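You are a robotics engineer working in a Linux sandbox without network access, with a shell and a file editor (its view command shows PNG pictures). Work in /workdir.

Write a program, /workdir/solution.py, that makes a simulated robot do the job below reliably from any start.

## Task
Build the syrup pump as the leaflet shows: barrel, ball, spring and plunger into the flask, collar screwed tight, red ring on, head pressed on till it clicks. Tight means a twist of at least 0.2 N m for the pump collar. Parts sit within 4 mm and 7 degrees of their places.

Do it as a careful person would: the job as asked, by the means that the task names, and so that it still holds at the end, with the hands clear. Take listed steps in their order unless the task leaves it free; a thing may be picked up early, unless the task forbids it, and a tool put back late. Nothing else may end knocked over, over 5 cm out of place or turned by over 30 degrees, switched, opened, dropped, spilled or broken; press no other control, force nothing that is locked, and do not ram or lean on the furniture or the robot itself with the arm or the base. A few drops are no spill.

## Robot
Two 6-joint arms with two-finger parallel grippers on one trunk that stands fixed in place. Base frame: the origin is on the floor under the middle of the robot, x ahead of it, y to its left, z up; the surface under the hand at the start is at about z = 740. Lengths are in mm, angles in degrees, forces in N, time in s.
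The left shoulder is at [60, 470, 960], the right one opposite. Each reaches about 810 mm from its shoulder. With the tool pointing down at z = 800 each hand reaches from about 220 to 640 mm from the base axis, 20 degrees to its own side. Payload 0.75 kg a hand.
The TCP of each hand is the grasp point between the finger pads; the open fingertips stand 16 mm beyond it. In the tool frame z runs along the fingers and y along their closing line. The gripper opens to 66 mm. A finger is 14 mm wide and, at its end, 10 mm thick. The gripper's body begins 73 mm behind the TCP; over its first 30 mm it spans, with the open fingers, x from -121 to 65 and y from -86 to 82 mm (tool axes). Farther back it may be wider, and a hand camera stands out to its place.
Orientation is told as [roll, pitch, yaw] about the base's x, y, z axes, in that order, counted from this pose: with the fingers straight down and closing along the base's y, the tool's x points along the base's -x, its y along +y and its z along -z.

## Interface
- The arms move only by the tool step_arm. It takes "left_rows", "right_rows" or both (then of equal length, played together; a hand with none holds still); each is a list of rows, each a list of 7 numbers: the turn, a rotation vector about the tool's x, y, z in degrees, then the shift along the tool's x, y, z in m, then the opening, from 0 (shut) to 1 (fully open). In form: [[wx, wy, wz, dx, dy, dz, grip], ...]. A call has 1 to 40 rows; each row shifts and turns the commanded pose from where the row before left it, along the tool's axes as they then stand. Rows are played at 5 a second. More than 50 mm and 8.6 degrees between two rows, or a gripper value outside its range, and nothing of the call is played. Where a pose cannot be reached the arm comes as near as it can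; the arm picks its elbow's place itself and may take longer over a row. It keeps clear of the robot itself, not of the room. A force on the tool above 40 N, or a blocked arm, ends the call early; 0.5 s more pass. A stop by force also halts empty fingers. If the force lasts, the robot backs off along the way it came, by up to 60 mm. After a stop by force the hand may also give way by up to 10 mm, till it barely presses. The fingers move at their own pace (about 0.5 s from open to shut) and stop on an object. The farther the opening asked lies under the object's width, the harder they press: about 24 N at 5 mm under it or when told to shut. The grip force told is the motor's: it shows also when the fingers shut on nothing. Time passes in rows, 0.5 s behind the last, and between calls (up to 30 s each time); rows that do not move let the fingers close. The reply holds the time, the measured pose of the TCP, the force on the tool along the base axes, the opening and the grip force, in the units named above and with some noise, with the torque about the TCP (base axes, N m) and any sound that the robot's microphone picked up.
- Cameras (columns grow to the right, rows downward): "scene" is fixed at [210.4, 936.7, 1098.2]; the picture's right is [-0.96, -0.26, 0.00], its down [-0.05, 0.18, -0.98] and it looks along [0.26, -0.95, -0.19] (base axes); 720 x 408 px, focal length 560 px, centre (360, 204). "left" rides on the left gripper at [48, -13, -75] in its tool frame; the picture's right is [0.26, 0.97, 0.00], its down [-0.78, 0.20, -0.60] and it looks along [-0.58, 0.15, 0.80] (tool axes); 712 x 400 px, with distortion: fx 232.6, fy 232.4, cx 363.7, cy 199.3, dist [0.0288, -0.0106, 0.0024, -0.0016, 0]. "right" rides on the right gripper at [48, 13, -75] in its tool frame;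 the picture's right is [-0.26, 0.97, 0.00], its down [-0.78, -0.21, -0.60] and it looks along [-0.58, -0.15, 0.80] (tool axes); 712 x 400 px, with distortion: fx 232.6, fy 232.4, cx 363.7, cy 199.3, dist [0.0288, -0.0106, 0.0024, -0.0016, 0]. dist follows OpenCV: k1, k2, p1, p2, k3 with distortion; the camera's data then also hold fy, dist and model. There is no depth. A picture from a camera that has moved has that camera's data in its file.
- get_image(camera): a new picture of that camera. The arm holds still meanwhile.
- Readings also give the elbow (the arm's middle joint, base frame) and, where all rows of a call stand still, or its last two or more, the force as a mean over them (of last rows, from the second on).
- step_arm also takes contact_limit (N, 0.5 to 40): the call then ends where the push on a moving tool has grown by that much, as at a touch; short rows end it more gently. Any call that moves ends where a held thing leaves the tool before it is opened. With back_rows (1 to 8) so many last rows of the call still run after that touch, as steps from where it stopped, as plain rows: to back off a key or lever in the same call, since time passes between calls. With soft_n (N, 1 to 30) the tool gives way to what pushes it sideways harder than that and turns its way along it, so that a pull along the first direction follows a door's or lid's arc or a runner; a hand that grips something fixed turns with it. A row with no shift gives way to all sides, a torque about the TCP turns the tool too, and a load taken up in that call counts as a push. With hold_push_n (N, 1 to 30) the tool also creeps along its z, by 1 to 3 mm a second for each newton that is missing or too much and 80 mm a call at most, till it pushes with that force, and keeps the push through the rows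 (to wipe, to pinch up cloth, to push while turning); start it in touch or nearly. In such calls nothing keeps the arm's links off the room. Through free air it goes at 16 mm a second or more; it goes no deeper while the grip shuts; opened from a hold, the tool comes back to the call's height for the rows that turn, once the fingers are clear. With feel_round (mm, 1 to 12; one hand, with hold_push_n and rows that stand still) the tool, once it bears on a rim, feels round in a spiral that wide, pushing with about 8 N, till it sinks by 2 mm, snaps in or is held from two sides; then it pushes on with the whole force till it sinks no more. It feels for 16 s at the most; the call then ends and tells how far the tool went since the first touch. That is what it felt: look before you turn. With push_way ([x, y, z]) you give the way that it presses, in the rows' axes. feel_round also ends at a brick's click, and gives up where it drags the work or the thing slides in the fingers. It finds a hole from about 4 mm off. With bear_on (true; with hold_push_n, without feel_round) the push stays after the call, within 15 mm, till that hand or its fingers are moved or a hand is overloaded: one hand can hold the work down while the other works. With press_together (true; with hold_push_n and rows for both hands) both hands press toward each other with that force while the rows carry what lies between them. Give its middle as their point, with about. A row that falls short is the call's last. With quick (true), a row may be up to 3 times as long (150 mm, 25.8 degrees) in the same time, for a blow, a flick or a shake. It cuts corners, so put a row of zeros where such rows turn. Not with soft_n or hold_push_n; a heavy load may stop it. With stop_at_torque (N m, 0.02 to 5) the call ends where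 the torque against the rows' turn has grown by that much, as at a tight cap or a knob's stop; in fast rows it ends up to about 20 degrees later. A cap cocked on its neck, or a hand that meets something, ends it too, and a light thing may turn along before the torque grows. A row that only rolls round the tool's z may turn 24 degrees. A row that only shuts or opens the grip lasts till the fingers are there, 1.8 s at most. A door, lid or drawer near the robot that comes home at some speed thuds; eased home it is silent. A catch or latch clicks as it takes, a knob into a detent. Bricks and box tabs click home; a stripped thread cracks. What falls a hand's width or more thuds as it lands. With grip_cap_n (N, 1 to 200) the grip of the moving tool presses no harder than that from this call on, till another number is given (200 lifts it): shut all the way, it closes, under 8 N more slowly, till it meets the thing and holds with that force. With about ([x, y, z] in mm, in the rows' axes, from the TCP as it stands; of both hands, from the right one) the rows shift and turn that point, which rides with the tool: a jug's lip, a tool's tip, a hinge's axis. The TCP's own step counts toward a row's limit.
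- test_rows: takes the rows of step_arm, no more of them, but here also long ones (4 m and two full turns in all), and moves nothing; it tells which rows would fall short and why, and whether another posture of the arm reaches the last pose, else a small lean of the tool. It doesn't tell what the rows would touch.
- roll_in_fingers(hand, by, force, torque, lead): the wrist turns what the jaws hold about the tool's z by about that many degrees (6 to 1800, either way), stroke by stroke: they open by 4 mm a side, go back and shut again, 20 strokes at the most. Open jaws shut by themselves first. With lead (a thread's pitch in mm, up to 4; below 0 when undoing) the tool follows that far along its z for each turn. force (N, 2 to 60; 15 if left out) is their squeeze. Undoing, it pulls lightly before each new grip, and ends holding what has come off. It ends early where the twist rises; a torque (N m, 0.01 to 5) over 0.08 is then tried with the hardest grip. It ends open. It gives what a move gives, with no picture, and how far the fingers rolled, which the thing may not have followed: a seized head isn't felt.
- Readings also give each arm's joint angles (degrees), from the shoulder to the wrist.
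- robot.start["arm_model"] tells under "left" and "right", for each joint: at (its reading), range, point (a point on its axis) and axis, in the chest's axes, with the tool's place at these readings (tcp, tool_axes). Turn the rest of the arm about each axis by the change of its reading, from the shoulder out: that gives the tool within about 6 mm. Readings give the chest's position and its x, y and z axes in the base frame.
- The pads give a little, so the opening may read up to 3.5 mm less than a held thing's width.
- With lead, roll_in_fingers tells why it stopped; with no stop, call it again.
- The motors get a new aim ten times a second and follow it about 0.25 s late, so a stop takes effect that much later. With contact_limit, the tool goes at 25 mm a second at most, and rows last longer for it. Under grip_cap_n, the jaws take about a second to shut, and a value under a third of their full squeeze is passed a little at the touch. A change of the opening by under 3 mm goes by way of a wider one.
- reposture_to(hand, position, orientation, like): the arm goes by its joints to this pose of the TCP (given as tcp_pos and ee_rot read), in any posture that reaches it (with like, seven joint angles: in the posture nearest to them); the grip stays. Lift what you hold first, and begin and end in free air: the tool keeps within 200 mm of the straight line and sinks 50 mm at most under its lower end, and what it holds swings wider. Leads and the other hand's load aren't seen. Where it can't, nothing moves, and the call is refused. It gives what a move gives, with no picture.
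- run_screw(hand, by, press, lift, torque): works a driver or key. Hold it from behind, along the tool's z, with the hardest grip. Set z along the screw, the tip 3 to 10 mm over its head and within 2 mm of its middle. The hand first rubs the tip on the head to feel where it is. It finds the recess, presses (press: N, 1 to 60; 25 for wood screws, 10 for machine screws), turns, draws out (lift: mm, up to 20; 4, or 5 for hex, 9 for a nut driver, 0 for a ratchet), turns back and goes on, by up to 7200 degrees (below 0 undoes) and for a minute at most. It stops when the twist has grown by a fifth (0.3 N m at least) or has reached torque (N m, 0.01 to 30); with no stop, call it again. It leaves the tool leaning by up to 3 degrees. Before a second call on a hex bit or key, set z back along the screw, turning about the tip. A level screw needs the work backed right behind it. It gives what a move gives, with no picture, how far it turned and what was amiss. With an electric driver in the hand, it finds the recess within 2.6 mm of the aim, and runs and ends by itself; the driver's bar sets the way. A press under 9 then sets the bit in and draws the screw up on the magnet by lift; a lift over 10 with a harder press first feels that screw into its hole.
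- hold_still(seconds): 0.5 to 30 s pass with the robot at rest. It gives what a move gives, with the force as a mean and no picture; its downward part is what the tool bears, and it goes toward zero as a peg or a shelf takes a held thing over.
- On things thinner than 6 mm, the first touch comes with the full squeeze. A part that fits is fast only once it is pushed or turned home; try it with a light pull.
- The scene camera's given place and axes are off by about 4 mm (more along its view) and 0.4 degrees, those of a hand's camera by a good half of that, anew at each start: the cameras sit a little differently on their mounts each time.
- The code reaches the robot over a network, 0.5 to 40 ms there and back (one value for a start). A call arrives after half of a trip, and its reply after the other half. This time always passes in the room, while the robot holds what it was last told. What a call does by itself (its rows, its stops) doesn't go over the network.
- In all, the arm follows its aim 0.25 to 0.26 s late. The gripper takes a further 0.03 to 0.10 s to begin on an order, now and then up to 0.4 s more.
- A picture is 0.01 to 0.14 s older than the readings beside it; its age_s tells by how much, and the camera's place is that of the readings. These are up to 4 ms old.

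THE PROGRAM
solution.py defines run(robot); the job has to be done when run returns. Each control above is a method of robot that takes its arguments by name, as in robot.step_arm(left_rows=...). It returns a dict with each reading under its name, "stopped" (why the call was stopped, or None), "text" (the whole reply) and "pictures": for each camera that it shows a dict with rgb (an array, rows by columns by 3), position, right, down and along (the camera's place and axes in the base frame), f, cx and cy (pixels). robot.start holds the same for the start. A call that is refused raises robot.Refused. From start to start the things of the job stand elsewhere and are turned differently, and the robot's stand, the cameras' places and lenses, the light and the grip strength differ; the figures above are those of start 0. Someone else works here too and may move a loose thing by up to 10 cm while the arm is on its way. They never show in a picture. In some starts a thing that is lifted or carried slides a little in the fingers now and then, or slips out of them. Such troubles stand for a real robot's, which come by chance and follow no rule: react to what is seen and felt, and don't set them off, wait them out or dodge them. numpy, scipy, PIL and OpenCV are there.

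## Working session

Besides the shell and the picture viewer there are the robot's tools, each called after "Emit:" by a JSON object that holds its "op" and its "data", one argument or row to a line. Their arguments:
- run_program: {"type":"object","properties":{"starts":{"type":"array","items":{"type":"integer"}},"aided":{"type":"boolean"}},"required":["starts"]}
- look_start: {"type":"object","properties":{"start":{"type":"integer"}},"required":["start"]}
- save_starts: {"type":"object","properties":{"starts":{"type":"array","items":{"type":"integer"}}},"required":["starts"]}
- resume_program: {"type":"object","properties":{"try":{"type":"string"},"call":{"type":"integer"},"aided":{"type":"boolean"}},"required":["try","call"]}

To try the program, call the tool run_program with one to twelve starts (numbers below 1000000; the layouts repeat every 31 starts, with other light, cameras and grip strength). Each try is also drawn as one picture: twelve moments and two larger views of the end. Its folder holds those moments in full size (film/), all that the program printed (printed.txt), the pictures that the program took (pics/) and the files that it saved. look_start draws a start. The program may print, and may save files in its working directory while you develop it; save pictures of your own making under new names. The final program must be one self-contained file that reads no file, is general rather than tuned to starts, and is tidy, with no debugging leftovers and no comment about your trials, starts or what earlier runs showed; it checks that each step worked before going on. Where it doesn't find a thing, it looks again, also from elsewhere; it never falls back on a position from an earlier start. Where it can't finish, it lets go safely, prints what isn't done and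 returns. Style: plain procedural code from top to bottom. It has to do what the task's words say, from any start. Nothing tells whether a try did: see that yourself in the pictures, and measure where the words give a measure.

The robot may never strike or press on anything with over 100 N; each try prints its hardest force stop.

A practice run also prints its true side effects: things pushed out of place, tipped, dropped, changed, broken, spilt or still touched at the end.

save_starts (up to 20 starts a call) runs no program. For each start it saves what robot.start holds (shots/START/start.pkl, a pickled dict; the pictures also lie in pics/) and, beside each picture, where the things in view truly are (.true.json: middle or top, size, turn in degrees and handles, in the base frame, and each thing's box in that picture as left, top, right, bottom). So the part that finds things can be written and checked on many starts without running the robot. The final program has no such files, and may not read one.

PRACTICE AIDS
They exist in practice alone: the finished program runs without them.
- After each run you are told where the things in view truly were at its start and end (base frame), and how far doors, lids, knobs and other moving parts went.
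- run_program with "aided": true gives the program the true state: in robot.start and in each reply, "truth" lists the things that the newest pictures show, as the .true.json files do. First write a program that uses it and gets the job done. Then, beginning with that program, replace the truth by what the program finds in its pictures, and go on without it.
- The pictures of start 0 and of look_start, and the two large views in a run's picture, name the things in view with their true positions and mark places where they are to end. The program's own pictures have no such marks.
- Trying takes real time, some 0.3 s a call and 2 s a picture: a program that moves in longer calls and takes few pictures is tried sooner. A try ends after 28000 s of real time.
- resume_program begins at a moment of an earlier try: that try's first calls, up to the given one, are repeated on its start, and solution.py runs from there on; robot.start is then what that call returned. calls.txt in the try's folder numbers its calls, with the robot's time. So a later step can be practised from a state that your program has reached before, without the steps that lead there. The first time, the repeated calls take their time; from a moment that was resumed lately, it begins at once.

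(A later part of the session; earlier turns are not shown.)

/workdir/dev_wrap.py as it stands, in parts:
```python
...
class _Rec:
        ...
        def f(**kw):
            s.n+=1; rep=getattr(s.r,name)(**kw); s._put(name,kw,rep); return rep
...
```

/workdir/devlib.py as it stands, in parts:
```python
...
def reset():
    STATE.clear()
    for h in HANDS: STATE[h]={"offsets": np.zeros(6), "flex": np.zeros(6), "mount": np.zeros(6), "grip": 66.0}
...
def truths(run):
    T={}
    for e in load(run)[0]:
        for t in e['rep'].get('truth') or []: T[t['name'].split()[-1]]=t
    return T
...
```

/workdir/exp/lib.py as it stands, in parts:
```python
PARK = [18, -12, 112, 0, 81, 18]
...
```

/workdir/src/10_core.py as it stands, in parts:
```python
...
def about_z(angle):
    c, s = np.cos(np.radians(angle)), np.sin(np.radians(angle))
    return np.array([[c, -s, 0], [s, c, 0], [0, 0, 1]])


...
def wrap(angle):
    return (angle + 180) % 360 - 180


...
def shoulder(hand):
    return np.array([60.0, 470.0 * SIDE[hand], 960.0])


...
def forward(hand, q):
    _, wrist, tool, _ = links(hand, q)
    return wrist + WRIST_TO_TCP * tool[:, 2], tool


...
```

```bash
cd /workdir && cat dev_wrap.py devlib.py build.sh py tmp/f1.py tmp/f3.py tmp/f6.py tmp/notes.py tmp/calls.py tmp/lay.py tmp/lay.txt; for f in e4 e5 e6 e10 e12; do echo "## $f"; cat exp/$f.py; done
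```

```text
# ---- development only
import pickle as _pickle, traceback as _tb, time as _time
class _Rec:
    def __init__(s,r): s.r=r; s.start=r.start; s.Refused=r.Refused; s.log=[]; s.n=0; s._put('start',{},r.start)
    def _put(s,name,kw,rep):
        d={k:v for k,v in rep.items() if k!='pictures'}; d['pictures']={c:{k:v for k,v in p.items() if k!='rgb'} for c,p in (rep.get('pictures') or {}).items()}
        s.log.append(dict(n=s.n,name=name,kw=kw,rep=d,cal={h:{k:np.copy(v) for k,v in STATE[h].items() if k in('offsets','flex','mount','command','q','width')} for h in HANDS if h in STATE}))
    def __getattr__(s,name):
        def f(**kw):
            s.n+=1; rep=getattr(s.r,name)(**kw); s._put(name,kw,rep); return rep
        return f
NOTES=[]
def truth(name):
    for e in STATE['robot'].log[::-1]:
        for t in e['rep'].get('truth') or []:
            if name==t['name'].split()[-1]: return t
_run=run
def run(robot):
    np.set_printoptions(precision=2,suppress=True,linewidth=200)
    r=_Rec(robot); t=_time.time()
    try: _run(r)
    except Exception: print(_tb.format_exc())
    finally:
        _pickle.dump(dict(log=r.log,notes=NOTES),open('log.pkl','wb'))
import glob, pickle, os, sys
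for _f in sorted(glob.glob('/workdir/src/*.py')): exec(compile(open(_f).read(),_f,'exec'))
np.set_printoptions(precision=2,suppress=True,linewidth=200)
def load(run):
    d=pickle.load(open(f'/workdir/runs/{run}/log.pkl','rb'))
    fs=sorted((int(os.path.basename(f).split('_')[0]),f) for f in glob.glob(f'/workdir/runs/{run}/pics/*.png')); first=fs[0][0] if len(fs)==sum(len(e['rep']['pictures']) for e in d['log']) and d['log'][0]['rep']['pictures'] else -1
    it=iter([f for n,f in fs if n!=first])
    for e in d['log']:
        e['files']={h:(f'/workdir/runs/{run}/pics/{first:03d}_{h}.png' if e['n']==0 else next(it)) for h in e['rep']['pictures']}
    return d['log'],d['notes']
def getpic(run,e,h):
    p=dict(e['rep']['pictures'][h]); p['rgb']=cv2.imread(e['files'][h])[...,::-1].copy(); return p
def reset():
    STATE.clear()
    for h in HANDS: STATE[h]={"offsets": np.zeros(6), "flex": np.zeros(6), "mount": np.zeros(6), "grip": 66.0}
def views_of(run,only=None,cal=False):
    L,_=load(run); reset(); out=[]
    for e in L:
        if 'left_tcp_pos' in e['rep']: take_reply(e['rep'])
        for h in e['rep']['pictures']:
            if h in HANDS and (only is None or e['n'] in only):
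                if cal and e['cal']:
                    for g in HANDS: STATE[g].update({k:e['cal'][g][k] for k in('offsets','flex','mount')})
                v=make_view(h,getpic(run,e,h)); v['n']=e['n']; out.append(v)
    return out
def truths(run):
    T={}
    for e in load(run)[0]:
        for t in e['rep'].get('truth') or []: T[t['name'].split()[-1]]=t
    return T
def show(ims,cols,path='/workdir/tmp/a.png',gamma=.75):
    ims=[np.dstack([i]*3) if i.ndim==2 else i for i in ims]; H=max(i.shape[0] for i in ims); W=max(i.shape[1] for i in ims)
    ims=[np.pad(i,((0,H-i.shape[0]),(0,W-i.shape[1]),(0,0))) for i in ims]
    while len(ims)%cols: ims.append(np.zeros_like(ims[0]))
    a=np.vstack([np.hstack(ims[k:k+cols]) for k in range(0,len(ims),cols)])
    cv2.imwrite(path,(255*(np.clip(a,0,255)/255.)**gamma).astype(np.uint8)[...,::-1])
def calibrated(run):
    V=views_of(run,only=range(50))
    for h in HANDS: calibrate_mount(h,[v for v in V if v['hand']==h and v['width']>20])
    V=V[2:]
    for v in V: v['pose']=camera_pose(v['hand'],v['q'])
    m=calibrate_joints(V); return V,m
def overlay(v,solids,size=None,zoom=None,blockers=(),centre=None,out=400,text=''):
    pts,_=edges_seen(v,solids,blockers); allp=project(v,surface_points(solids,8))
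    u=np.round((allp.min(0)+allp.max(0))/2 if centre is None else project(v,centre)); s=int(size or min(np.ptp(allp,axis=0).max()*1.2+14,400)); z=out/s
    im=cv2.warpAffine(whitened(v)*200,np.array([[z,0,out/2-z*u[0]],[0,z,out/2-z*u[1]]]),(out,out),flags=cv2.INTER_CUBIC)
    for q in project(v,pts): cv2.circle(im,tuple(np.round(((q-u)*z+out/2)*8).astype(int).tolist()),6,(0,255,0),-1,shift=3)
    im=im[::-1,::-1].copy(); cv2.putText(im,f"{v.get('n','')} {text}",(3,14),0,.5,(255,255,0),1); return im
def run_of(st): return os.path.basename(sorted(glob.glob(f'/workdir/runs/*_start{st}'))[-1])
def x_pose(t,B=None,b=None):
    name=t['name'].split()[-1]; c=np.array(t['centre'],float); d=0
    if b is not None:
        d=B[2]-wrap(b['yaw']+90); c=np.r_[B[:2],0]+about_z(d)@(c-[*b['centre'][:2],0])
    if name=='leaflet': return np.r_[c[:2],740]-101*heading(t['yaw']+90+d),about_z(t['yaw']+90+d)
    R=about_z(t['yaw']-90+d)@about_y(t['tilt'] if name!='ball' else 0)
    return c-R@[19.5*(name=='head'),0,HEIGHT[name]/2],R
def survey_data(st):
    """calibrated survey views and true poses in the believed frame"""
    f=f'/workdir/tmp/ds/{st}.pkl'; run=os.path.basename(sorted(glob.glob(f'/workdir/runs/*_start{st}'))[0])
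    if not os.path.exists(f):
        V,m=calibrated(run); os.makedirs('/workdir/tmp/ds',exist_ok=True)
        pickle.dump({k:v for k,v in STATE.items() if k!='reply'},open(f,'wb'))
    V=views_of(run,only=range(50))[2:]; STATE.update(pickle.load(open(f,'rb')))
    for v in V: v['pose']=camera_pose(v['hand'],v['q'])
    T=truths(run); STATE['things']={}
    return V,{n:x_pose(T[n],STATE['board'],T['board']) for n in T if n in SHAPES or n=='leaflet'}
#!/bin/bash
# build.sh [extra files...] : development build
cat src/*.py "$@" dev_wrap.py > solution.py
python3 -m py_compile solution.py
#!/bin/bash
rm -f /workdir/tmp/a.png
cd /workdir; OMP_NUM_THREADS=1 OPENBLAS_NUM_THREADS=1 PYTHONPATH=$PYTHONPATH:/workdir exec python3 "$@"
from devlib import *
import time
LIKELY=-1
exec('LIKELY=-1',find_part.__globals__)
def err(name,P,Q):
    d=middle_of(name,P)-middle_of(name,Q); a=angle_between(P[1][:,2],Q[1][:,2])
    if name in('spring','ring'): a=min(a,180-a)
    if name=='head': a=np.linalg.norm(turn_of(P[1].T@Q[1]))
    return np.hypot(*d[:2]),d[2],a*(name!='ball')
for st in eval(sys.argv[1]):
    V,T=survey_data(st); V=[v for v in V if v['width']<10]; t=time.time(); R={}
    L=STATE['leaflet']=find_leaflet(V); s='%d'%st
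    p=find_flask(V,SEARCH_CENTRE,SEARCH_REACH); STATE['things']['flask']=(p,np.eye(3)); s+=' %2.0f %2.0f|'%(np.linalg.norm(L[0]-T['leaflet'][0]),np.linalg.norm(p-T['flask'][0])); t1=time.time()-t
    for n in('ring','ball','collar','head','barrel','plunger','spring'):
        P=find_part(n,V,SEARCH_CENTRE,SEARCH_REACH)
        if P is None: s+=' %s none|'%n[:3]; continue
        e=err(n,P,T[n]); STATE['things'][n]=P; R[n]=(0,0,0,P)
        s+=' %s %02.0f%s|'%(n[:2],STATE['score'][0]*100,' !%.0f,%.0f,%.0f'%e if e[0]>6 or abs(e[1])>4 or e[2]>7 else '')
    print(s,'%.0f %.0fs'%(t1,time.time()-t),flush=True)
    pickle.dump((R,STATE['things'],STATE['leaflet']),open(f'tmp/ds/found{st}.pkl','wb'))
from devlib import *
ims=[]
for st,name in eval(sys.argv[1]):
    V,T=survey_data(st); V=[v for v in V if v['width']<10]; R,STATE['things'],STATE['leaflet']=pickle.load(open(f'tmp/ds/found{st}.pkl','rb'))
    S=solids_of(name,R[name][3]); B=standing_solids(but=(name,))
    ims+=[overlay(v,S,blockers=B,out=140,text=str(st)) for v in (clearest(name,R[name][3],V,4)*4)[:4]]
show(ims,12,gamma=.8)
from devlib import *
ims=[]
for st in eval(sys.argv[1]):
    V,T=survey_data(st); V=[v for v in V if v['width']<10]; R,STATE['things'],STATE['leaflet']=pickle.load(open(f'tmp/ds/found{st}.pkl','rb')); STATE['things'].pop('spring')
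    C=candidates('spring',V,SEARCH_CENTRE,SEARCH_REACH); m=middle_of('spring',T['spring']); G={}
    for a,p in C:
        k=next((k for k in G if np.linalg.norm(np.array(k)-middle_of('spring',p))<30),tuple(middle_of('spring',p).round())); G.setdefault(k,[]).append((a,p))
    out=[]
    for k,g in G.items():
        s,c,p=best_fit('spring',[(0,p) for a,p in g],V)
        if p is not None: out.append((s+.3*g[0][0],'%s%02.0f/%02.0f n%d (%d,%d)'%('*'*int(np.linalg.norm(np.array(k)-m)<25),s*100,g[0][0]*100,len(clearest('spring',p,V)),k[0],k[1])))
    print(st,[o[1] for o in best_of(out,4)],flush=True)
from devlib import *
run=sys.argv[1]; L,N=load(run); N=[n for n in N if len(sys.argv)<5 or n[0] in sys.argv[4].split(',')]
V={v['n']:v for v in views_of(run,only=[n[1] for n in N],cal=True)}; ims=[]
for tag,n,pose,solids in N:
    v=V[n]; w=dict(v,pose=pose); w['white']=whitened(v); ims.append(overlay(w,solids,out=int(sys.argv[2]),text=tag))
show(ims,int(sys.argv[3]),gamma=.7)
from devlib import *
run=sys.argv[1]; L,N=load(run); a=int(sys.argv[2]) if len(sys.argv)>2 else 0; b=int(sys.argv[3]) if len(sys.argv)>3 else 10**6; nm=sys.argv[4].split(',') if len(sys.argv)>4 else []
for e in L:
    r=e['rep']
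    if not a<=e['n']<=b or 'left_tcp_pos' not in r: continue
    h='right' if 'right_rows' in e['kw'] or e['kw'].get('hand')=='right' or e['kw'].get('camera')=='right' else 'left'
    txt=' | '.join(l for l in r['text'].split('\n') if not l.startswith(('left_','right_','chest','time','left joints','right joints')))[:200]
    T={t['name'].split()[-1]:t for t in r.get('truth') or []}
    print(e['n'],e['name'][:6],h[0],len(e['kw'].get(h+'_rows',[])),'t%.0f'%r['time'],np.array(r[h+'_tcp_pos']),np.delete(r[h+'_joint angles'],2),'w',r[h+'_grip_width'],'F',r[h+'_ft_force'],[(n,T[n]['centre'],T[n]['tilt']) for n in nm if n in T] or '',txt if e['name']!='get_image' else '')
from devlib import *
import json,time
exec(open('exp/lib.py').read())
def layout(st):
    T={}
    for f in glob.glob(f'shots/{st}/pics/*.true.json'):
        for t in json.load(open(f))['things']: T[t['name'].split()[-1]]=t
    reset(); b=T['board']; STATE['board']=np.array([*b['centre'][:2],wrap(b['yaw']+90)],float)
    STATE['things']={n:x_pose(T[n]) for n in SHAPES if n in T}
    STATE['leaflet']=x_pose(T['leaflet']) if 'leaflet' in T else (np.array([660,300,740.]),np.eye(3))
    return T
if __name__=='__main__':
  for st in range(31):
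    T=layout(st); s=''; t=time.time()
    for n in GRIP:
        if n not in T: s+=' '*17; continue
        P=STATE['things'][n]; s+=' '+n[:3]
        for h in HANDS:
            g=best_grip(n,P,[h],lambda h,i:0)
            s+='   -  ' if g is None else ' %2d/%-2d'%(angle_between(g[1][1][:,2],-UP),min(grip_gap(h,n,P,g[1]),9))
    print('%2d'%st,s,'%.0fs'%(time.time()-t))
 0  bar 20/9    -   bal  0/9   0/9  spr 54/9   0/9  plu 39/9  34/9  col 34/9   0/9  rin  0/9  24/9  hea   -     -   2s
 1  bar 35/3   9/3  bal   -    0/9  spr   -    0/9  plu   -    0/9  col  9/9  34/9  rin  0/9   0/9  hea   -    0/9  2s
 2  bar 15/9   0/9  bal   -    0/9  spr  9/9   9/9  plu 29/9   4/9  col   -    0/9  rin 19/9    -   hea  0/9  34/9  2s
 3  bar 45/9    -   bal   -    0/9  spr 24/9   0/9  plu 54/9  19/9  col  4/9  14/9  rin 24/9    -   hea 39/9  54/9  2s
 4  bar   -    0/9                   spr   -     -   plu 44/9   0/9  col   -    8/9  rin  0/9   0/9  hea 44/9   0/9  2s
 5  bar 25/4   5/4  bal  0/9   0/9  spr   -    0/9  plu 44/9   9/9  col   -    0/9  rin  0/9    -   hea   -    0/9  2s
 6  bar   -     -   bal  4/6   0/3  spr   -    0/9  plu 44/9   9/9  col 39/9   0/9  rin  6/9    -   hea   -    0/9  4s
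 7  bar   -   22/3  bal  9/9   0/9  spr   -   20/9  plu 29/9  19/9  col 24/9    -   rin  0/9    -   hea  0/9   9/9  3s
 8  bar   -    0/9  bal 14/9   0/9  spr 14/9   0/9  plu 34/9  19/9  col   -    0/9  rin  0/9  24/9  hea 14/9  49/7  2s
 9  bar   -     -   bal   -    0/9  spr   -    0/9  plu   -    4/9  col 49/9   4/9  rin  4/8  19/9  hea   -   24/9  3s
10  bar 20/7   9/9  bal  9/9   0/9  spr   -   10/9  plu 34/9  19/9  col   -    3/9  rin  0/9    -   hea  9/9    -   2s
11  bar 14/9  31/9                   spr  9/9   0/9  plu   -    0/9  col 19/9   4/9  rin  0/9  24/9  hea   -   14/9  2s
12  bar 14/9   0/9  bal 24/9   0/9  spr 24/9   0/9  plu 29/9  14/9  col   -    5/9  rin  0/9    -   hea  0/9   4/9  2s
13  bar  0/9    -   bal 24/9   0/9  spr 19/9   9/9  plu 34/9   0/9  col 29/9   0/9  rin  0/3    -   hea   -    0/9  3s
14  bar   -   14/9  bal 14/9   0/9  spr   -    0/9  plu 34/9  19/9  col  0/9    -   rin  0/9  14/9  hea   -    0/9  2s
15  bar 10/9    -   bal  0/9  14/9  spr 29/9   0/9  plu 34/9  19/9  col 49/7   0/9  rin  0/9    -   hea   -   39/9  2s
16  bar   -    5/9  bal 14/9   0/9  spr 49/9   0/9  plu   -    0/9  col   -    0/9  rin  4/9   0/9                   2s
17  bar   -    0/9  bal  0/9   0/9  spr   -    0/9  plu 34/9  19/9  col  0/9    -   rin  0/9    -   hea 34/5  14/9  2s
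18  bar 20/9  20/9  bal   -    0/9  spr 34/9   0/9  plu 44/9   9/9  col 34/8   0/9  rin  4/9    -   hea   -    0/9  2s
19  bar 40/9  10/9  bal   -    0/9  spr   -    0/9  plu   -    0/9  col  0/9   0/9  rin  0/4  14/7  hea   -    0/9  2s
20  bar   -    9/2  bal   -    0/9  spr   -    0/9  plu   -    0/9  col   -   24/6  rin  0/9    -   hea 39/9  19/9  2s
21  bar   -    0/9  bal   -    0/9  spr   -    0/9  plu   -    0/9  col   -   19/9  rin  9/9   0/9  hea 14/9  19/9  2s
22  bar   -     -   bal   -    0/9  spr   -    9/9  plu 49/9   0/9  col   -    0/9  rin  0/9   0/9  hea   -   44/9  2s
23  bar   -     -   bal   -    0/9  spr 34/9   4/9  plu 44/9   4/9  col 24/9  34/9  rin  0/9    -   hea   -    0/2  3s
24  bar   -     -   bal 19/9   0/9  spr 19/9  29/9  plu 19/9   9/9  col   -    0/9  rin  0/9    -   hea  9/9   0/9  3s
25  bar   -   10/9  bal  0/9   0/9  spr 14/9   0/9  plu 44/9  29/9  col   -    0/9  rin  0/9  24/9  hea  9/9    -   2s
26  bar   -    0/9  bal   -    9/9  spr 34/9   0/9  plu 44/9   0/9  col  0/9  19/9  rin  0/9   0/9  hea   -    0/9  2s
27  bar  9/9  45/9  bal   -    0/9  spr   -    5/9  plu   -    0/9  col   -    9/9  rin  0/9  24/9  hea  0/9  29/9  2s
28  bar   -    0/9  bal 14/9   0/9  spr   -    0/9  plu 44/9   0/9  col  0/9  49/9  rin  0/9   4/9  hea  4/9   0/9  2s
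29  bar 31/9  35/9  bal   -   14/2  spr 29/9   0/9  plu   -   19/9  col   -    0/9  rin  4/9  14/9  hea  0/9    -   4s
30  bar 41/2    -   bal   -    4/9  spr   -    0/9  plu   -   34/9  col 24/9  24/9  rin   -     -   hea   -    0/9  4s
## e4
def run(robot):
    x_resume(robot,'s13'); h='left'; a=STATE[h]
    for g in HANDS: STATE[g]['holds']=None
    x_take('barrel',['left']); a=STATE[h]
    F=STATE['things']['flask']; top=carry(F,(0,0,150))
    P=x_mate_tool(h,(top-[0,0,88],np.eye(3)),(0,30,60,100)); tool=tool_for(P,a['in_hand']); print(joints_for(h,*tool))
    travel(h,joints_for(h,*moved(tool,100*UP))); v=x_inhand(h)
    F=STATE['things']['flask']=x_fit('flask',[v],F); top=carry(F,(0,0,150)); P=(top-[0,0,88],P[1]); tool=tool_for(P,a['in_hand'])
    move_straight(h,moved(tool,35*UP),6); v=x_inhand(h)
    F=STATE['things']['flask']=x_fit('flask',[v],F); top=carry(F,(0,0,150)); P=(top-[0,0,88],P[1]); tool=tool_for(P,a['in_hand'])
    pt=carry(a['in_hand'],(0,0,68)); print(settle(h,moved(tool,30*UP),pt)); move_straight(h,tool,2); print('left',carry(tool,pt)-carry(tool_pose(h),pt),STATE['reply']['left_ft_force']); x_inhand(h); print(truth('barrel'),truth('flask'))
    set_grip(h,40); look(h); print(truth('barrel'),STATE['reply']['text'][-300:]); a['holds']=None
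    set_grip(h,66); move_straight(h,moved(tool,50*UP)); STATE['things']['barrel']=(top-[0,0,135],np.eye(3))
    for az in(-60,30):
        travel(h,joints_for(h,top+[0,0,30],x_axes(az,0))); v=look(h); x_note('barrel',v,solids_of('barrel',STATE['things']['barrel']))
    x_save('s13b')
## e5
def x_into_bore(name,depth):
    h='left'; a=STATE[h]; x_take(name,[h])
    top=carry(STATE['things']['barrel'],(0,0,138))
    P=x_mate_tool(h,(top-[0,0,depth],np.eye(3)),(0,depth,depth+45)); R=P[1]
    def tool(z): return tool_for((top+[0,0,z],R),a['in_hand'])
    travel(h,joints_for(h,*tool(45))); print(' q',a['q']); v=x_inhand(h); top=x_mouth(h,[v])
    move_straight(h,tool(14),6); v2=x_inhand(h); top=x_mouth(h,[v2]); top=x_mouth(h,[v,v2])
    pt=a['in_hand'][0]; move_straight(h,tool(max(3,-depth)),2); print(' settle',settle(h,tool(max(3,-depth)),pt,level=.6))
    look(h); x_note('over',look(h),x_held_solids(h))
    if depth>0:
        move_straight(h,tool(-6),1.5); print(' in',top+[0,0,-6]-carry(tool_pose(h),pt),STATE['reply']['left_ft_force'])
        move_straight(h,tool(-depth),2); print(' in',top+[0,0,-depth]-carry(tool_pose(h),pt),STATE['reply']['left_ft_force'])
    v=look(h); x_note('in',v,x_held_solids(h)); print(x_t(name))
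    STATE['things'][name]=chain(tool_pose(h),a['in_hand']); STATE['stack'].append(name); T=tool_pose(h)
    set_grip(h,GRIP[name][1]+10); a['holds']=None; print([l for l in STATE['reply']['text'].split('\n') if 'sound' in l or 'heard' in l])
    set_grip(h,50); move_straight(h,moved(T,30*UP),5); v=look(h); print(x_t(name),x_t('barrel'),x_t('flask'))
    x_note('after',v,solids_of('barrel',STATE['things']['barrel']))
def run(robot):
    x_resume(robot,'s13b'); h='left'; a=STATE[h]; STATE['stack']=['flask','barrel']
    x_mouth(h,[look(h)])
    x_into_bore('ball',-4); x_into_bore('spring',10); x_save('s13c'); x_into_bore('plunger',28); x_save('s13d')
## e6
def run(robot):
    x_resume(robot,'s13d'); h='left'; a=STATE[h]
    top=carry(STATE['things']['barrel'],(0,0,138)); STATE['things']['plunger']=(top-[0,0,24],np.eye(3)); STATE['things'].pop('ball');STATE['things'].pop('spring'); STATE['stack']=['flask','barrel','plunger']
    STATE['T'].pop('ball'); STATE['T'].pop('spring')
    set_grip(h,66); V=[]
    for az in(-80,10):
        travel(h,joints_for(h,top+[0,0,75]-25*heading(az+180),x_axes(az,0))); V.append(look(h))
    STATE['lens']=V[0]['lens']; x_mouth(h,V); x_stem(h,V)
    x_take('collar',[h]); top=carry(STATE['things']['barrel'],(0,0,138))
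    P=x_mate_tool(h,(top-[0,0,10],np.eye(3)),(0,30,70)); R=P[1]
    def tool(p): return tool_for((p,R),a['in_hand'])
    travel(h,joints_for(h,*tool(top+[0,0,65]))); print(' q',a['q']); x_inhand(h)
    V=x_peeks(h,tool(top+[0,0,65]),solids_of('plunger',STATE['things']['plunger']),solids_of('barrel',STATE['things']['barrel'])+solids_of('flask',STATE['things']['flask']))
    top=x_mouth(h,V); tip=x_stem(h,V)
    pt=carry(a['in_hand'],(0,0,17)); move_straight(h,tool(tip+[0,0,12]),6); move_straight(h,tool(tip-[0,0,13]),3); print(' settle',settle(h,tool(tip-[0,0,13]),pt,level=.5))
    x_note('over',look(h),x_held_solids(h)); move_straight(h,tool(tip-[0,0,25]),1.5); print(' on',tip-[0,0,8]-carry(tool_pose(h),pt),STATE['reply']['left_ft_force'],x_t('plunger'))
    x_note('on',look(h),x_held_solids(h)); pt=a['in_hand'][0]
    move_straight(h,tool(top+[0,0,4]),3); print(' settle',settle(h,tool(top+[0,0,4]),pt,level=.5)); move_straight(h,tool(top-[0,0,10]),1.5); print(' down',top-[0,0,10]-carry(tool_pose(h),pt),STATE['reply']['left_ft_force'],x_text())
    x_note('down',look(h),x_held_solids(h)); print(x_t('collar'),x_t('flask'))
    STATE['things']['collar']=chain(tool_pose(h),a['in_hand']); STATE['stack'].append('collar'); T=tool_pose(h)
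    set_grip(h,66); a['holds']=None; print(x_text()); move_straight(h,moved(T,30*UP),5); v=look(h); x_note('after',v,solids_of('collar',STATE['things']['collar'])); print(x_t('collar'),x_t('plunger'),x_t('flask'))
    x_save('s13e')
## e10
SOFT=np.array([.6,.25,.25,1,1,2])
def x_row(h,t=''):
    r=STATE['reply']; a=STATE[h]
    print(t,'lag',a['q']-a['command'],'T',r[h+'_torque'][2],'F',r[h+'_ft_force'],'p',tool_pose(h)[0],*x_t('collar')[1:],*x_t('flask')[1:],x_text())
def run(robot):
    x_resume(robot,'s13e'); h='left'; a=STATE[h]
    top=carry(STATE['things']['barrel'],(0,0,138)); C=STATE['things']['collar']=(top+[-.7,.35,-9.2],np.eye(3)); lose_command(h); renew_command(h)
    az0=bearing(top-shoulder(h)); z=23
    def bear(q,F):
        sag,drag=sag_and_drag(h,q); tau=-F*joint_levers(h,q,(0,0,10))[2]*.0573
        return q-sag+SOFT*tau+drag*np.sign(tau)*[0,1,1,0,0,0]*min(F/4,1)
    def roll(to,**o):
        c=a['command']; n=int(abs(to-c[5])/8)+1
        return play(h,[np.r_[c[:5],c[5]+(to-c[5])*(k+1)/n] for k in range(n)],**o)
    for stroke in range(3):
        tool=(C[0]+[0,0,z-2.4*stroke],x_axes(az0+150,0)); q=joints_for(h,*tool)
        move_joints(h,joints_for(h,*moved(tool,8*UP))); move_straight(h,tool,2); x_row(h,'open'); set_grip(h,0); x_row(h,'shut'); q=a['q'].copy()
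        for F in((5,10,15) if stroke!=1 else (8,)): play(h,[bear(q,F)]*2); x_row(h,'F%d'%F)
        for to in (range(50,-151,-100) if stroke<2 else [100,60,30,*range(10,-120,-10)]):
            roll(to); x_row(h,str(to))
            if abs(wrap(truth('flask')['yaw']-98))>40 or STATE['reply']['left_torque'][2]>.6: break
        play(h,[bear(a['q'],0)]*2); set_grip(h,60); x_row(h,'let go')
    x_save('s13f')
## e12
def run(robot):
    x_resume(robot,'s13f'); h='left'; a=STATE[h]; lose_command(h); set_grip(h,66)
    top=carry(STATE['things']['barrel'],(0,0,138)); STATE['things']['collar']=(top-[0,0,17],np.eye(3))
    T=tool_pose(h); move_straight(h,moved(T,75*UP),5); x_collar(h,[look(h)])
    x_take('ring',[h]); tool,top,tip=x_onto_stem('ring',8)
    move_straight(h,tool(top+[0,0,7]),3); print(' down',top+[0,0,7]-carry(tool_pose(h),a['in_hand'][0]),STATE['reply']['left_ft_force'],x_t('ring'))
    set_grip(h,40); a['holds']=None; STATE['things']['ring']=(top+[0,0,3],np.eye(3)); STATE['stack'].append('ring'); print(x_text())
    move_straight(h,moved(tool_pose(h),65*UP),6); x_note('after',look(h),solids_of('ring',STATE['things']['ring'])); print(x_t('ring'))
    travel(h,np.array(PARK,float))
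    g='right'; x_take('head',[g],lambda h,i:abs(lean_of(i))/10); b=STATE[g]
    spot=np.array([330,20,748.]); best=None
    for yaw in range(0,360,15):
        P=(spot,about_z(yaw)); tool=tool_for(P,b['in_hand']); Q=[reachable(g,moved(tool,l*UP),3) for l in(0,35)]
        if any(q is None for q in Q) or not is_clear(g,Q,48,standing_solids(),load_of(g),5,-5): continue
        c=abs(Q[0][5])/100+abs(Q[0][3])/100
        if best is None or c<best[0]: best=(c,P,tool)
    _,P,tool=best; travel(g,joints_for(g,*moved(tool,35*UP))); x_inhand(g); tool=tool_for(P,b['in_hand'])
    move_straight(g,moved(tool,8*UP),5); move_straight(g,moved(tool,-2*UP),1.5); print(' put',tool_pose(g)[0]-tool[0],STATE['reply']['right_ft_force'],x_t('head'))
    set_grip(g,48); b['holds']=None; STATE['things']['head']=P; move_straight(g,moved(tool,35*UP),4); print(x_t('head')); travel(g,np.array(PARK,float)); x_save('s13g')
    x_take('head',[h],lambda h,i:abs(lean_of(i))/10); tool,top,tip=x_onto_stem('head',6); x_save('s13h')
    q=a['q'].copy()
    for F in(3,6,9,12,15,18,21,24,28):
        play(h,[x_bear(h,a['q'],F)]*2); print(F,carry(tool_pose(h),a['in_hand'][0])-tip,STATE['reply']['left_ft_force'],x_t('head')[1:],x_t('plunger'),x_text())
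        if 'click' in x_text(): break
    look(h); play(h,[x_bear(h,a['q'],0)]*2); set_grip(h,60); move_straight(h,moved(tool_pose(h),45*UP),6); look(h); print(x_t('head'),x_t('plunger'),x_t('ring'))
```

View /workdir/start0/pics/000_scene.png

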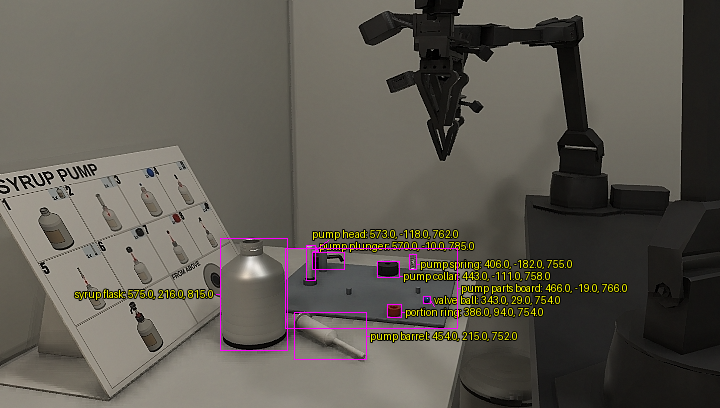

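View /workdir/start0/pics/000_left.png

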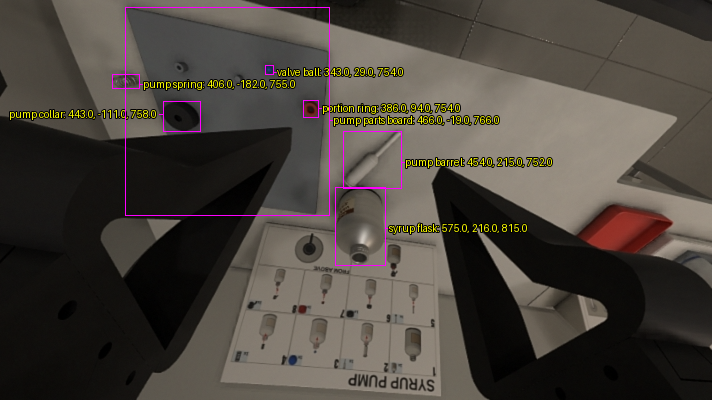

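```bash
cd /workdir && ls runs | tail -70 | tr '\n' ' '; ls runs/022*/ runs/022*/film; cat tmp/o1.txt tmp/o2.txt
```

```text
002_start1 004_start0 005_start15 005_start8 006_start0 006_start3 006_start5 006_start7 007_start0 007_start1 007_start2 007_start3 008_start26 008_start28 009_start13 010_start13 011_start13 012_start13 013_start13 014_start13 015_start13 016_start13 017_start13 018_start13 019_start13 020_start13 021_start13 022_start13 023_start31 023_start32 023_start33 023_start34 023_start35 023_start36 023_start37 023_start38 023_start39 023_start40 023_start41 023_start42 024_start43 024_start44 024_start45 024_start46 024_start47 024_start48 024_start49 024_start50 024_start51 024_start52 025_start53 025_start54 025_start55 025_start56 025_start57 025_start58 025_start59 025_start60 025_start61 runs/022_start13/:
calls.txt
film
film.png
log.pkl
pics
printed.txt
solution.py

runs/022_start13/film:
00_364s.png
01_385s.png
02_385s.png
03_406s.png
04_406s.png
05_431s.png
06_431s.png
07_456s.png
08_456s.png
09_484s.png
10_484s.png
11_507s.png
31 ['*28/62 n6 (413,-184)', '21/48 n6 (629,-110)', '10/43 n6 (609,160)', '10/38 n6 (531,170)']
33 ['*26/60 n6 (449,10)', '22/39 n6 (529,-186)', '11/42 n6 (493,-154)', '16/25 n6 (559,-148)']
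35 ['*24/60 n6 (273,-276)', '09/49 n6 (391,-254)', '06/30 n6 (373,-276)', '05/29 n6 (715,-112)']
37 ['*36/61 n6 (517,-114)', '11/37 n6 (619,-228)', '12/26 n6 (589,-194)', '11/25 n3 (217,-70)']
39 ['*33/62 n6 (349,-82)', '13/37 n6 (583,88)', '12/38 n6 (543,-122)', '08/44 n6 (573,58)']
41 ['*19/63 n6 (255,-144)', '19/35 n6 (569,104)', '10/51 n6 (485,254)', '08/33 n6 (565,-124)']
43 ['*34/59 n6 (325,-142)', '27/37 n6 (355,264)', '09/43 n6 (531,234)', '09/32 n6 (417,-174)']
45 ['*28/60 n6 (323,-184)', '07/45 n6 (491,-162)', '06/35 n6 (597,44)', '07/31 n6 (541,-182)']
47 ['*33/62 n6 (413,-182)', '14/27 n6 (489,-290)', '13/18 n6 (505,-14)', '09/29 n6 (515,-322)']
49 ['*36/56 n6 (369,-130)', '15/43 n6 (499,-300)', '15/33 n6 (439,154)', '11/33 n6 (443,-302)']
51 ['*29/60 n6 (301,-266)', '14/44 n6 (447,-290)', '15/32 n6 (655,-118)', '09/39 n6 (595,-74)']
53 ['*22/58 n6 (549,-94)', '12/47 n6 (699,-130)', '10/33 n2 (215,158)', '03/42 n6 (689,-166)']
55 ['*22/56 n6 (531,46)', '21/33 n6 (649,-68)', '08/34 n6 (485,-126)', '07/34 n6 (509,-98)']
57 ['*29/62 n6 (317,-178)', '20/24 n6 (427,94)', '11/39 n6 (489,-230)', '10/36 n6 (721,-24)']
59 ['*29/51 n6 (485,-174)', '15/33 n6 (275,-196)', '12/35 n6 (491,-226)', '10/33 n4 (559,396)']
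61 ['26/67 n6 (573,208)', '*23/63 n6 (469,-186)', '14/57 n6 (557,162)', '06/53 n6 (719,-30)']
32 ['*20/57 n6 (431,-282)', '15/36 n6 (557,-246)', '13/37 n6 (493,-290)', '10/31 n6 (591,-234)']
34 ['*34/65 n6 (307,-140)', '13/64 n6 (655,-12)', '08/49 n6 (623,18)', '09/29 n6 (603,56)']
36 ['*25/65 n6 (377,-258)', '17/41 n2 (217,-60)', '16/41 n6 (609,-244)', '10/53 n6 (563,-212)']
38 ['*22/66 n6 (253,-92)', '13/37 n6 (575,106)', '06/46 n6 (603,422)', '06/42 n6 (609,32)']
40 ['*26/59 n6 (409,-244)', '13/54 n6 (719,-256)', '13/46 n6 (309,-304)', '08/49 n6 (667,-228)']
42 ['*36/64 n6 (347,-70)', '15/54 n6 (661,-196)', '17/41 n6 (547,106)', '12/48 n6 (667,-156)']
44 ['*30/60 n6 (465,-16)', '15/31 n6 (499,-168)', '09/48 n6 (517,-206)', '14/25 n6 (561,-242)']
46 ['*31/59 n6 (349,-136)', '16/51 n6 (667,-58)', '07/44 n6 (573,-26)', '04/38 n2 (607,422)']
48 ['*30/67 n6 (325,-194)', '12/39 n6 (521,-254)', '10/34 n6 (553,-128)', '04/42 n5 (559,284)']
50 ['*21/51 n6 (305,-352)', '16/33 n6 (555,-88)', '10/21 n6 (493,-288)', '04/29 n6 (555,-48)']
52 ['*27/58 n6 (373,-300)', '19/40 n6 (337,-348)', '22/31 n6 (691,-332)', '16/28 n6 (275,-436)']
54 ['*28/60 n6 (513,-58)', '20/37 n6 (677,-120)', '15/47 n6 (583,-194)', '14/35 n6 (497,134)']
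56 ['*31/68 n6 (425,-44)', '16/41 n6 (625,-168)', '12/46 n6 (559,114)', '06/55 n6 (663,-12)']
58 ['18/39 n6 (625,-164)', '*14/48 n6 (257,-272)', '05/41 n6 (593,-190)', '07/27 n6 (591,-120)']
60 ['*29/56 n6 (303,-156)', '13/44 n6 (607,-148)', '07/49 n6 (669,-12)', '07/40 n6 (571,-156)']
```

```bash
cd /workdir && tail -22 runs/022_start13/printed.txt | cut -c1-260; echo; cut -c1-200 runs/020_start13/printed.txt | tail -42; cat > tmp/t.py <<'E'
from devlib import *
exec(open('exp/lib.py').read().split('import pickle')[0])
reset(); print(forward('left',np.array(PARK,float)))
for st in range(31,62):
    T=truths(os.path.basename(sorted(glob.glob(f'/workdir/runs/*_start{st}'))[0])); f=T['flask']; b=T['board']
    d=np.array(f['centre'][:2])-shoulder('left')[:2]
    print(st%31,'flask',f['centre'][:2],'dist %.0f label %.0f'%(np.linalg.norm(d),wrap(f['yaw']-90)),'plunger',(np.array(T['plunger']['centre'][:2])-b['centre'][:2])@about_z(wrap(b['yaw']+90))[:2,:2],T['plunger']['tilt'])
E
./py tmp/t.py
```

```text
 settle [ 0.48 -0.21  0.61]
 width 30.5 32.7 [-0.41  0.4   1.2 ]
 inhand head [-0.04  0.08 -0.62 -0.35  0.35 -0.04] 0.56 [0.17 0.14 0.26 0.45 0.36 0.24] grip pt [2.66 0.08 7.78] lean -0.2
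 truth {'name': 'pump head', 'centre': [339.0, 24.0, 802.0], 'size': [32.0, 71.0, 29.0], 'yaw': 149.0, 'tilt': 1, 'foot_top_z': [787.0, 816.0]} 30.5
 q [44.54  8.78 92.55  0.45 78.1  -4.05]
 inhand head [-0.    0.02 -0.07 -0.01  0.   -0.1 ] 0.54 [0.15 0.15 0.27 0.46 0.3  0.22] grip pt [2.66 0.09 7.71] lean -0.2
 peeks 0.48 0.46 20 [  0. -38.   0.] [19.   32.91 20.  ]
 collar [-0.15 -0.03  0.09] 0.70 [0.13 0.12 0.5 ]
 stem [ 0.11 -0.28 -0.51  0.44 -0.  ] 0.48 [0.39 0.36 0.77 0.34 0.43] top-mouth [-0.21  0.37 50.27]
 settle [ 0.03 -0.1   1.04]
 on [-0.32  0.42 -0.88] [-0.3, 0.2, 3.5] ('plunger', [346.0, 193.0, 906.0], 1, -133.0) ('head', [346.0, 213.0, 954.0], 0, 179.0)
saved s13h at call 79
3 [ 0.06 -0.35 -5.59] [-0.5, 0.4, 4.6] ([346.0, 213.0, 953.0], 1, 179.0) ('plunger', [346.0, 193.0, 906.0], 1, -133.0) 
6 [-0.81  1.09 -9.39] [-0.5, 1.8, 6.9] ([345.0, 214.0, 950.0], 1, 179.0) ('plunger', [345.0, 194.0, 906.0], 2, -133.0) 
9 [ -0.95   1.65 -13.28] [1.4, -0.7, 8.7] ([345.0, 215.0, 946.0], 1, 179.0) ('plunger', [345.0, 194.0, 906.0], 2, -133.0) heard: snap
12 [ -0.91   1.72 -14.64] [-0.2, 1.2, 16.1] ([345.0, 215.0, 945.0], 2, 179.0) ('plunger', [345.0, 194.0, 906.0], 2, -133.0) 
15 [ -0.91   1.72 -14.84] [-2.8, 2.2, 19.4] ([345.0, 215.0, 945.0], 2, 179.0) ('plunger', [345.0, 194.0, 906.0], 2, -133.0) 
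18 [ -0.95   1.86 -14.92] [-0.4, 0.5, 21.8] ([345.0, 215.0, 945.0], 2, 179.0) ('plunger', [345.0, 194.0, 906.0], 3, -133.0) 
21 [ -0.85   2.23 -15.11] [-2.0, 2.2, 24.0] ([345.0, 215.0, 944.0], 1, 179.0) ('plunger', [345.0, 194.0, 906.0], 3, -133.0) 
24 [ -1.68   2.87 -16.14] [-1.8, 1.4, 26.6] ([344.0, 215.0, 944.0], 1, 179.0) ('plunger', [345.0, 194.0, 906.0], 3, -133.0) 
28 [ -2.18   3.67 -19.53] [1.0, -0.6, 28.4] ([343.0, 216.0, 943.0], 2, -179.0) ('plunger', [345.0, 194.0, 906.0], 3, -132.0) 
('head', [345.0, 215.0, 944.0], 2, -178.0) ('plunger', [346.0, 194.0, 906.0], 2, -132.0) ('ring', [345.0, 194.0, 903.0], 0, -125.0)

open lag [ 0.33  0.29  0.07  0.09  0.25 -0.08] T 0.1 F [-0.5, -0.7, 1.9] p [350.17 198.75 906.1 ] [351.0, 191.0, 894.0] 0 -21.0 [351.0, 191.0, 815.0] 0 98.0 
shut lag [ 0.34  0.31  0.1  -0.01  0.15  0.07] T -0.02 F [-0.5, -0.1, 4.1] p [350.47 198.86 905.79] [351.0, 191.0, 894.0] 0 -21.0 [351.0, 191.0, 815.0] 0 98.0 
F5 lag [ 0.02 -0.32 -0.22  0.01 -0.16  0.02] T -0.07 F [1.1, 0.9, 9.9] p [350.37 198.76 905.79] [351.0, 191.0, 894.0] 0 -21.0 [351.0, 191.0, 815.0] 0 98.0 
F10 lag [-0.03 -0.79 -0.56  0.11 -0.11 -0.08] T -0.06 F [1.8, -0.2, 12.4] p [350.37 198.85 905.7 ] [351.0, 191.0, 894.0] 0 -21.0 [351.0, 191.0, 815.0] 0 98.0 
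F15 lag [ 0.   -1.3  -0.86  0.01 -0.18  0.  ] T -0.04 F [2.4, -1.4, 20.1] p [350.47 198.86 905.6 ] [351.0, 191.0, 894.0] 0 -21.0 [351.0, 191.0, 815.0] 0 98.0 
50 lag [-0.04 -0.96 -1.14 -0.03 -0.23  0.52] T 0.07 F [-0.4, -1.4, 16.9] p [351.66 198.31 904.38] [351.0, 191.0, 893.0] 0 -122.0 [351.0, 191.0, 815.0] 0 98.0 
-50 lag [ 0.19 -0.83 -1.04 -0.04 -0.39  0.46] T 0.08 F [2.3, -4.5, 15.1] p [350.51 197.2  903.1 ] [351.0, 191.0, 892.0] 0 138.0 [351.0, 191.0, 815.0] 0 98.0 
-150 lag [ 0.16 -0.71 -0.93 -0.05 -0.16  0.73] T 0.09 F [1.7, -1.8, 13.3] p [349.62 198.34 901.87] [351.0, 191.0, 891.0] 0 39.0 [351.0, 191.0, 815.0] 0 98.0 
let go lag [-0.04  0.93  0.48  0.02  0.37 -0.26] T 0.03 F [-1.4, 1.1, -0.7] p [348.7  199.41 902.4 ] [351.0, 191.0, 891.0] 0 39.0 [351.0, 191.0, 815.0] 0 98.0 
open lag [ 0.07  0.34  0.05 -0.17  0.22  0.03] T -0.04 F [0.1, -0.5, 2.1] p [350.29 198.65 903.42] [351.0, 191.0, 891.0] 0 39.0 [351.0, 191.0, 815.0] 0 98.0 
shut lag [ 0.06  0.34  0.08 -0.17  0.18  0.02] T -0.01 F [1.7, -1.4, 4.5] p [350.29 198.74 903.22] [351.0, 191.0, 891.0] 0 39.0 [351.0, 191.0, 815.0] 0 98.0 
F8 lag [-0.01 -0.6  -0.43  0.01 -0.17 -0.01] T 0.0 F [0.6, -1.6, 13.1] p [350.39 198.75 903.12] [351.0, 191.0, 891.0] 0 39.0 [351.0, 191.0, 815.0] 0 98.0 
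50 lag [-0.02 -0.37 -0.47  0.04 -0.4   0.56] T 0.08 F [2.5, -1.8, 10.8] p [350.87 198.28 901.6 ] [351.0, 191.0, 890.0] 0 -63.0 [351.0, 191.0, 815.0] 0 98.0 
-50 lag [ 0.09 -0.22 -0.41  0.03 -0.53  0.48] T 0.11 F [2.9, -4.3, 9.9] p [350.3  197.77 900.32] [351.0, 191.0, 889.0] 0 -163.0 [351.0, 191.0, 815.0] 0 98.0 
-150 lag [ 0.08 -0.16 -0.27  0.   -0.46  0.38] T 0.12 F [2.0, -2.2, 6.0] p [349.73 198.52 899.37] [351.0, 192.0, 888.0] 0 97.0 [351.0, 191.0, 815.0] 0 98.0 
let go lag [ 0.05  0.92  0.55 -0.07 -0.23 -0.03] T 0.0 F [1.6, -1.1, -0.9] p [349.83 198.23 899.56] [351.0, 191.0, 888.0] 0 96.0 [351.0, 191.0, 815.0] 0 98.0 
open lag [ 0.36  0.16  0.44 -0.01 -0.05  0.11] T 0.01 F [0.5, -0.6, 1.9] p [349.49 199.52 900.43] [351.0, 191.0, 888.0] 0 96.0 [351.0, 191.0, 815.0] 0 98.0 
shut lag [ 0.24  0.15  0.49  0.14 -0.13 -0.09] T 0.04 F [-0.9, 0.7, 3.7] p [349.77 199.81 900.23] [351.0, 191.0, 888.0] 0 96.0 [351.0, 191.0, 815.0] 0 98.0 
F5 lag [ 0.02 -0.37 -0.13 -0.03 -0.34  0.15] T -0.05 F [3.4, -2.6, 12.4] p [349.88 199.72 900.12] [351.0, 191.0, 888.0] 0 96.0 [351.0, 191.0, 815.0] 0 98.0 
F10 lag [ 0.02 -0.85 -0.45 -0.04 -0.35  0.15] T 0.0 F [0.9, -1.9, 14.8] p [349.88 199.72 900.02] [351.0, 191.0, 888.0] 0 96.0 [351.0, 191.0, 815.0] 0 98.0 
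F15 lag [-0.01 -1.37 -0.71  0.02 -0.47  0.09] T 0.06 F [3.0, -1.8, 21.0] p [349.97 199.72 899.91] [351.0, 191.0, 888.0] 0 96.0 [351.0, 191.0, 815.0] 0 98.0 
100 lag [ 0.   -1.32 -0.73 -0.23 -0.65  0.99] T 0.14 F [2.8, -2.2, 18.7] p [350.82 199.81 899.54] [350.0, 191.0, 887.0] 0 46.0 [351.0, 191.0, 815.0] 0 98.0 
60 lag [-0.02 -1.2  -0.77 -0.15 -0.91  0.73] T 0.08 F [4.4, -4.3, 16.5] p [351.47 199.08 898.88] [350.0, 192.0, 887.0] 0 5.0 [350.0, 191.0, 815.0] 0 98.0 
30 lag [ 0.09 -1.11 -0.82 -0.11 -1.03  1.23] T 0.23 F [2.6, -3.1, 17.0] p [351.27 198.01 898.45] [350.0, 192.0, 887.0] 0 -24.0 [350.0, 191.0, 815.0] 0 98.0 
10 lag [ 0.26 -0.69 -0.71  0.14 -0.64  1.28] T 0.41 F [2.6, -2.2, 13.1] p [348.19 198.33 895.04] [349.0, 192.0, 886.0] 0 -34.0 [349.0, 192.0, 815.0] 0 94.0 
0 lag [ 0.28 -0.51 -0.62  0.04 -0.34  1.44] T 0.56 F [1.6, -3.3, 11.9] p [346.98 199.69 893.4 ] [349.0, 192.0, 886.0] 0 -34.0 [349.0, 192.0, 815.0] 0 94.0 
-10 lag [ 0.22 -0.42 -0.48  0.17  0.    1.72] T 0.78 F [-1.2, -1.2, 14.4] p [345.46 201.14 892.16] [347.0, 193.0, 886.0] 0 -39.0 [347.0, 193.0, 815.0] 0 90.0 
let go lag [ 0.06  0.87  0.65 -0.1  -0.22 -0.19] T -0.03 F [1.0, -2.0, 0.2] p [345.36 201.05 892.44] [347.0, 193.0, 886.0] 0 -40.0 [347.0, 193.0, 815.0] 0 89.0 
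saved s13f at call 37
(array([ 333.74,  381.06, 1013.96]), array([[-1.  ,  0.  , -0.02],
       [-0.  ,  1.  ,  0.01],
       [ 0.02,  0.01, -1.  ]]))
0 flask [575.0, 216.0] dist 574 label -109 plunger [104.25   5.36] 0
1 flask [428.0, 176.0] dist 471 label 112 plunger [105.   5.] 0
2 flask [313.0, 289.0] dist 311 label -59 plunger [104.86   6.16] 0
3 flask [416.0, 280.0] dist 404 label -176 plunger [104.91   5.83] 0
4 flask [401.0, 123.0] dist 487 label -179 plunger [105.   5.] 0
5 flask [381.0, 149.0] dist 454 label 168 plunger [105.   5.] 0
6 flask [528.0, 140.0] dist 573 label -121 plunger [104.91   5.83] 0
7 flask [466.0, 240.0] dist 467 label 23 plunger [105.   6.] 0
8 flask [431.0, 259.0] dist 427 label -99 plunger [105.   5.] 0
9 flask [417.0, 118.0] dist 501 label -15 plunger [105.   5.] 0
10 flask [373.0, 272.0] dist 370 label -108 plunger [104.38   4.54] 0
11 flask [506.0, 152.0] dist 548 label -101 plunger [105.   5.] 0
12 flask [495.0, 290.0] dist 471 label -130 plunger [105.   4.] 0
13 flask [351.0, 191.0] dist 403 label 8 plunger [105.   5.] 0
14 flask [421.0, 276.0] dist 410 label 94 plunger [105.   5.] 0
15 flask [382.0, 230.0] dist 402 label -3 plunger [105.   5.] 0
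16 flask [403.0, 142.0] dist 475 label 119 plunger [105.   5.] 0
17 flask [434.0, 287.0] dist 416 label -137 plunger [105.   5.] 0
18 flask [466.0, 270.0] dist 453 label 58 plunger [105.   5.] 0
19 flask [404.0, 99.0] dist 506 label -87 plunger [105.   5.] 0
20 flask [357.0, 158.0] dist 431 label -124 plunger [105.   5.] 0
21 flask [375.0, 120.0] dist 471 label 6 plunger [104.95   3.83] 0
22 flask [393.0, 208.0] dist 424 label 66 plunger [105.85   5.55] 0
23 flask [381.0, 134.0] dist 465 label 17 plunger [105.22   4.33] 0
24 flask [350.0, 299.0] dist 337 label 68 plunger [105.   5.] 0
25 flask [555.0, 287.0] dist 528 label -142 plunger [105.38   4.49] 0
26 flask [407.0, 158.0] dist 467 label 110 plunger [105.   5.] 0
27 flask [367.0, 241.0] dist 383 label 29 plunger [105.11   5.17] 0
28 flask [347.0, 151.0] dist 429 label 113 plunger [105.   5.] 0
29 flask [407.0, 275.0] dist 398 label -116 plunger [105.09   4.17] 0
30 flask [513.0, 212.0] dist 521 label 90 plunger [105.   5.] 0
```

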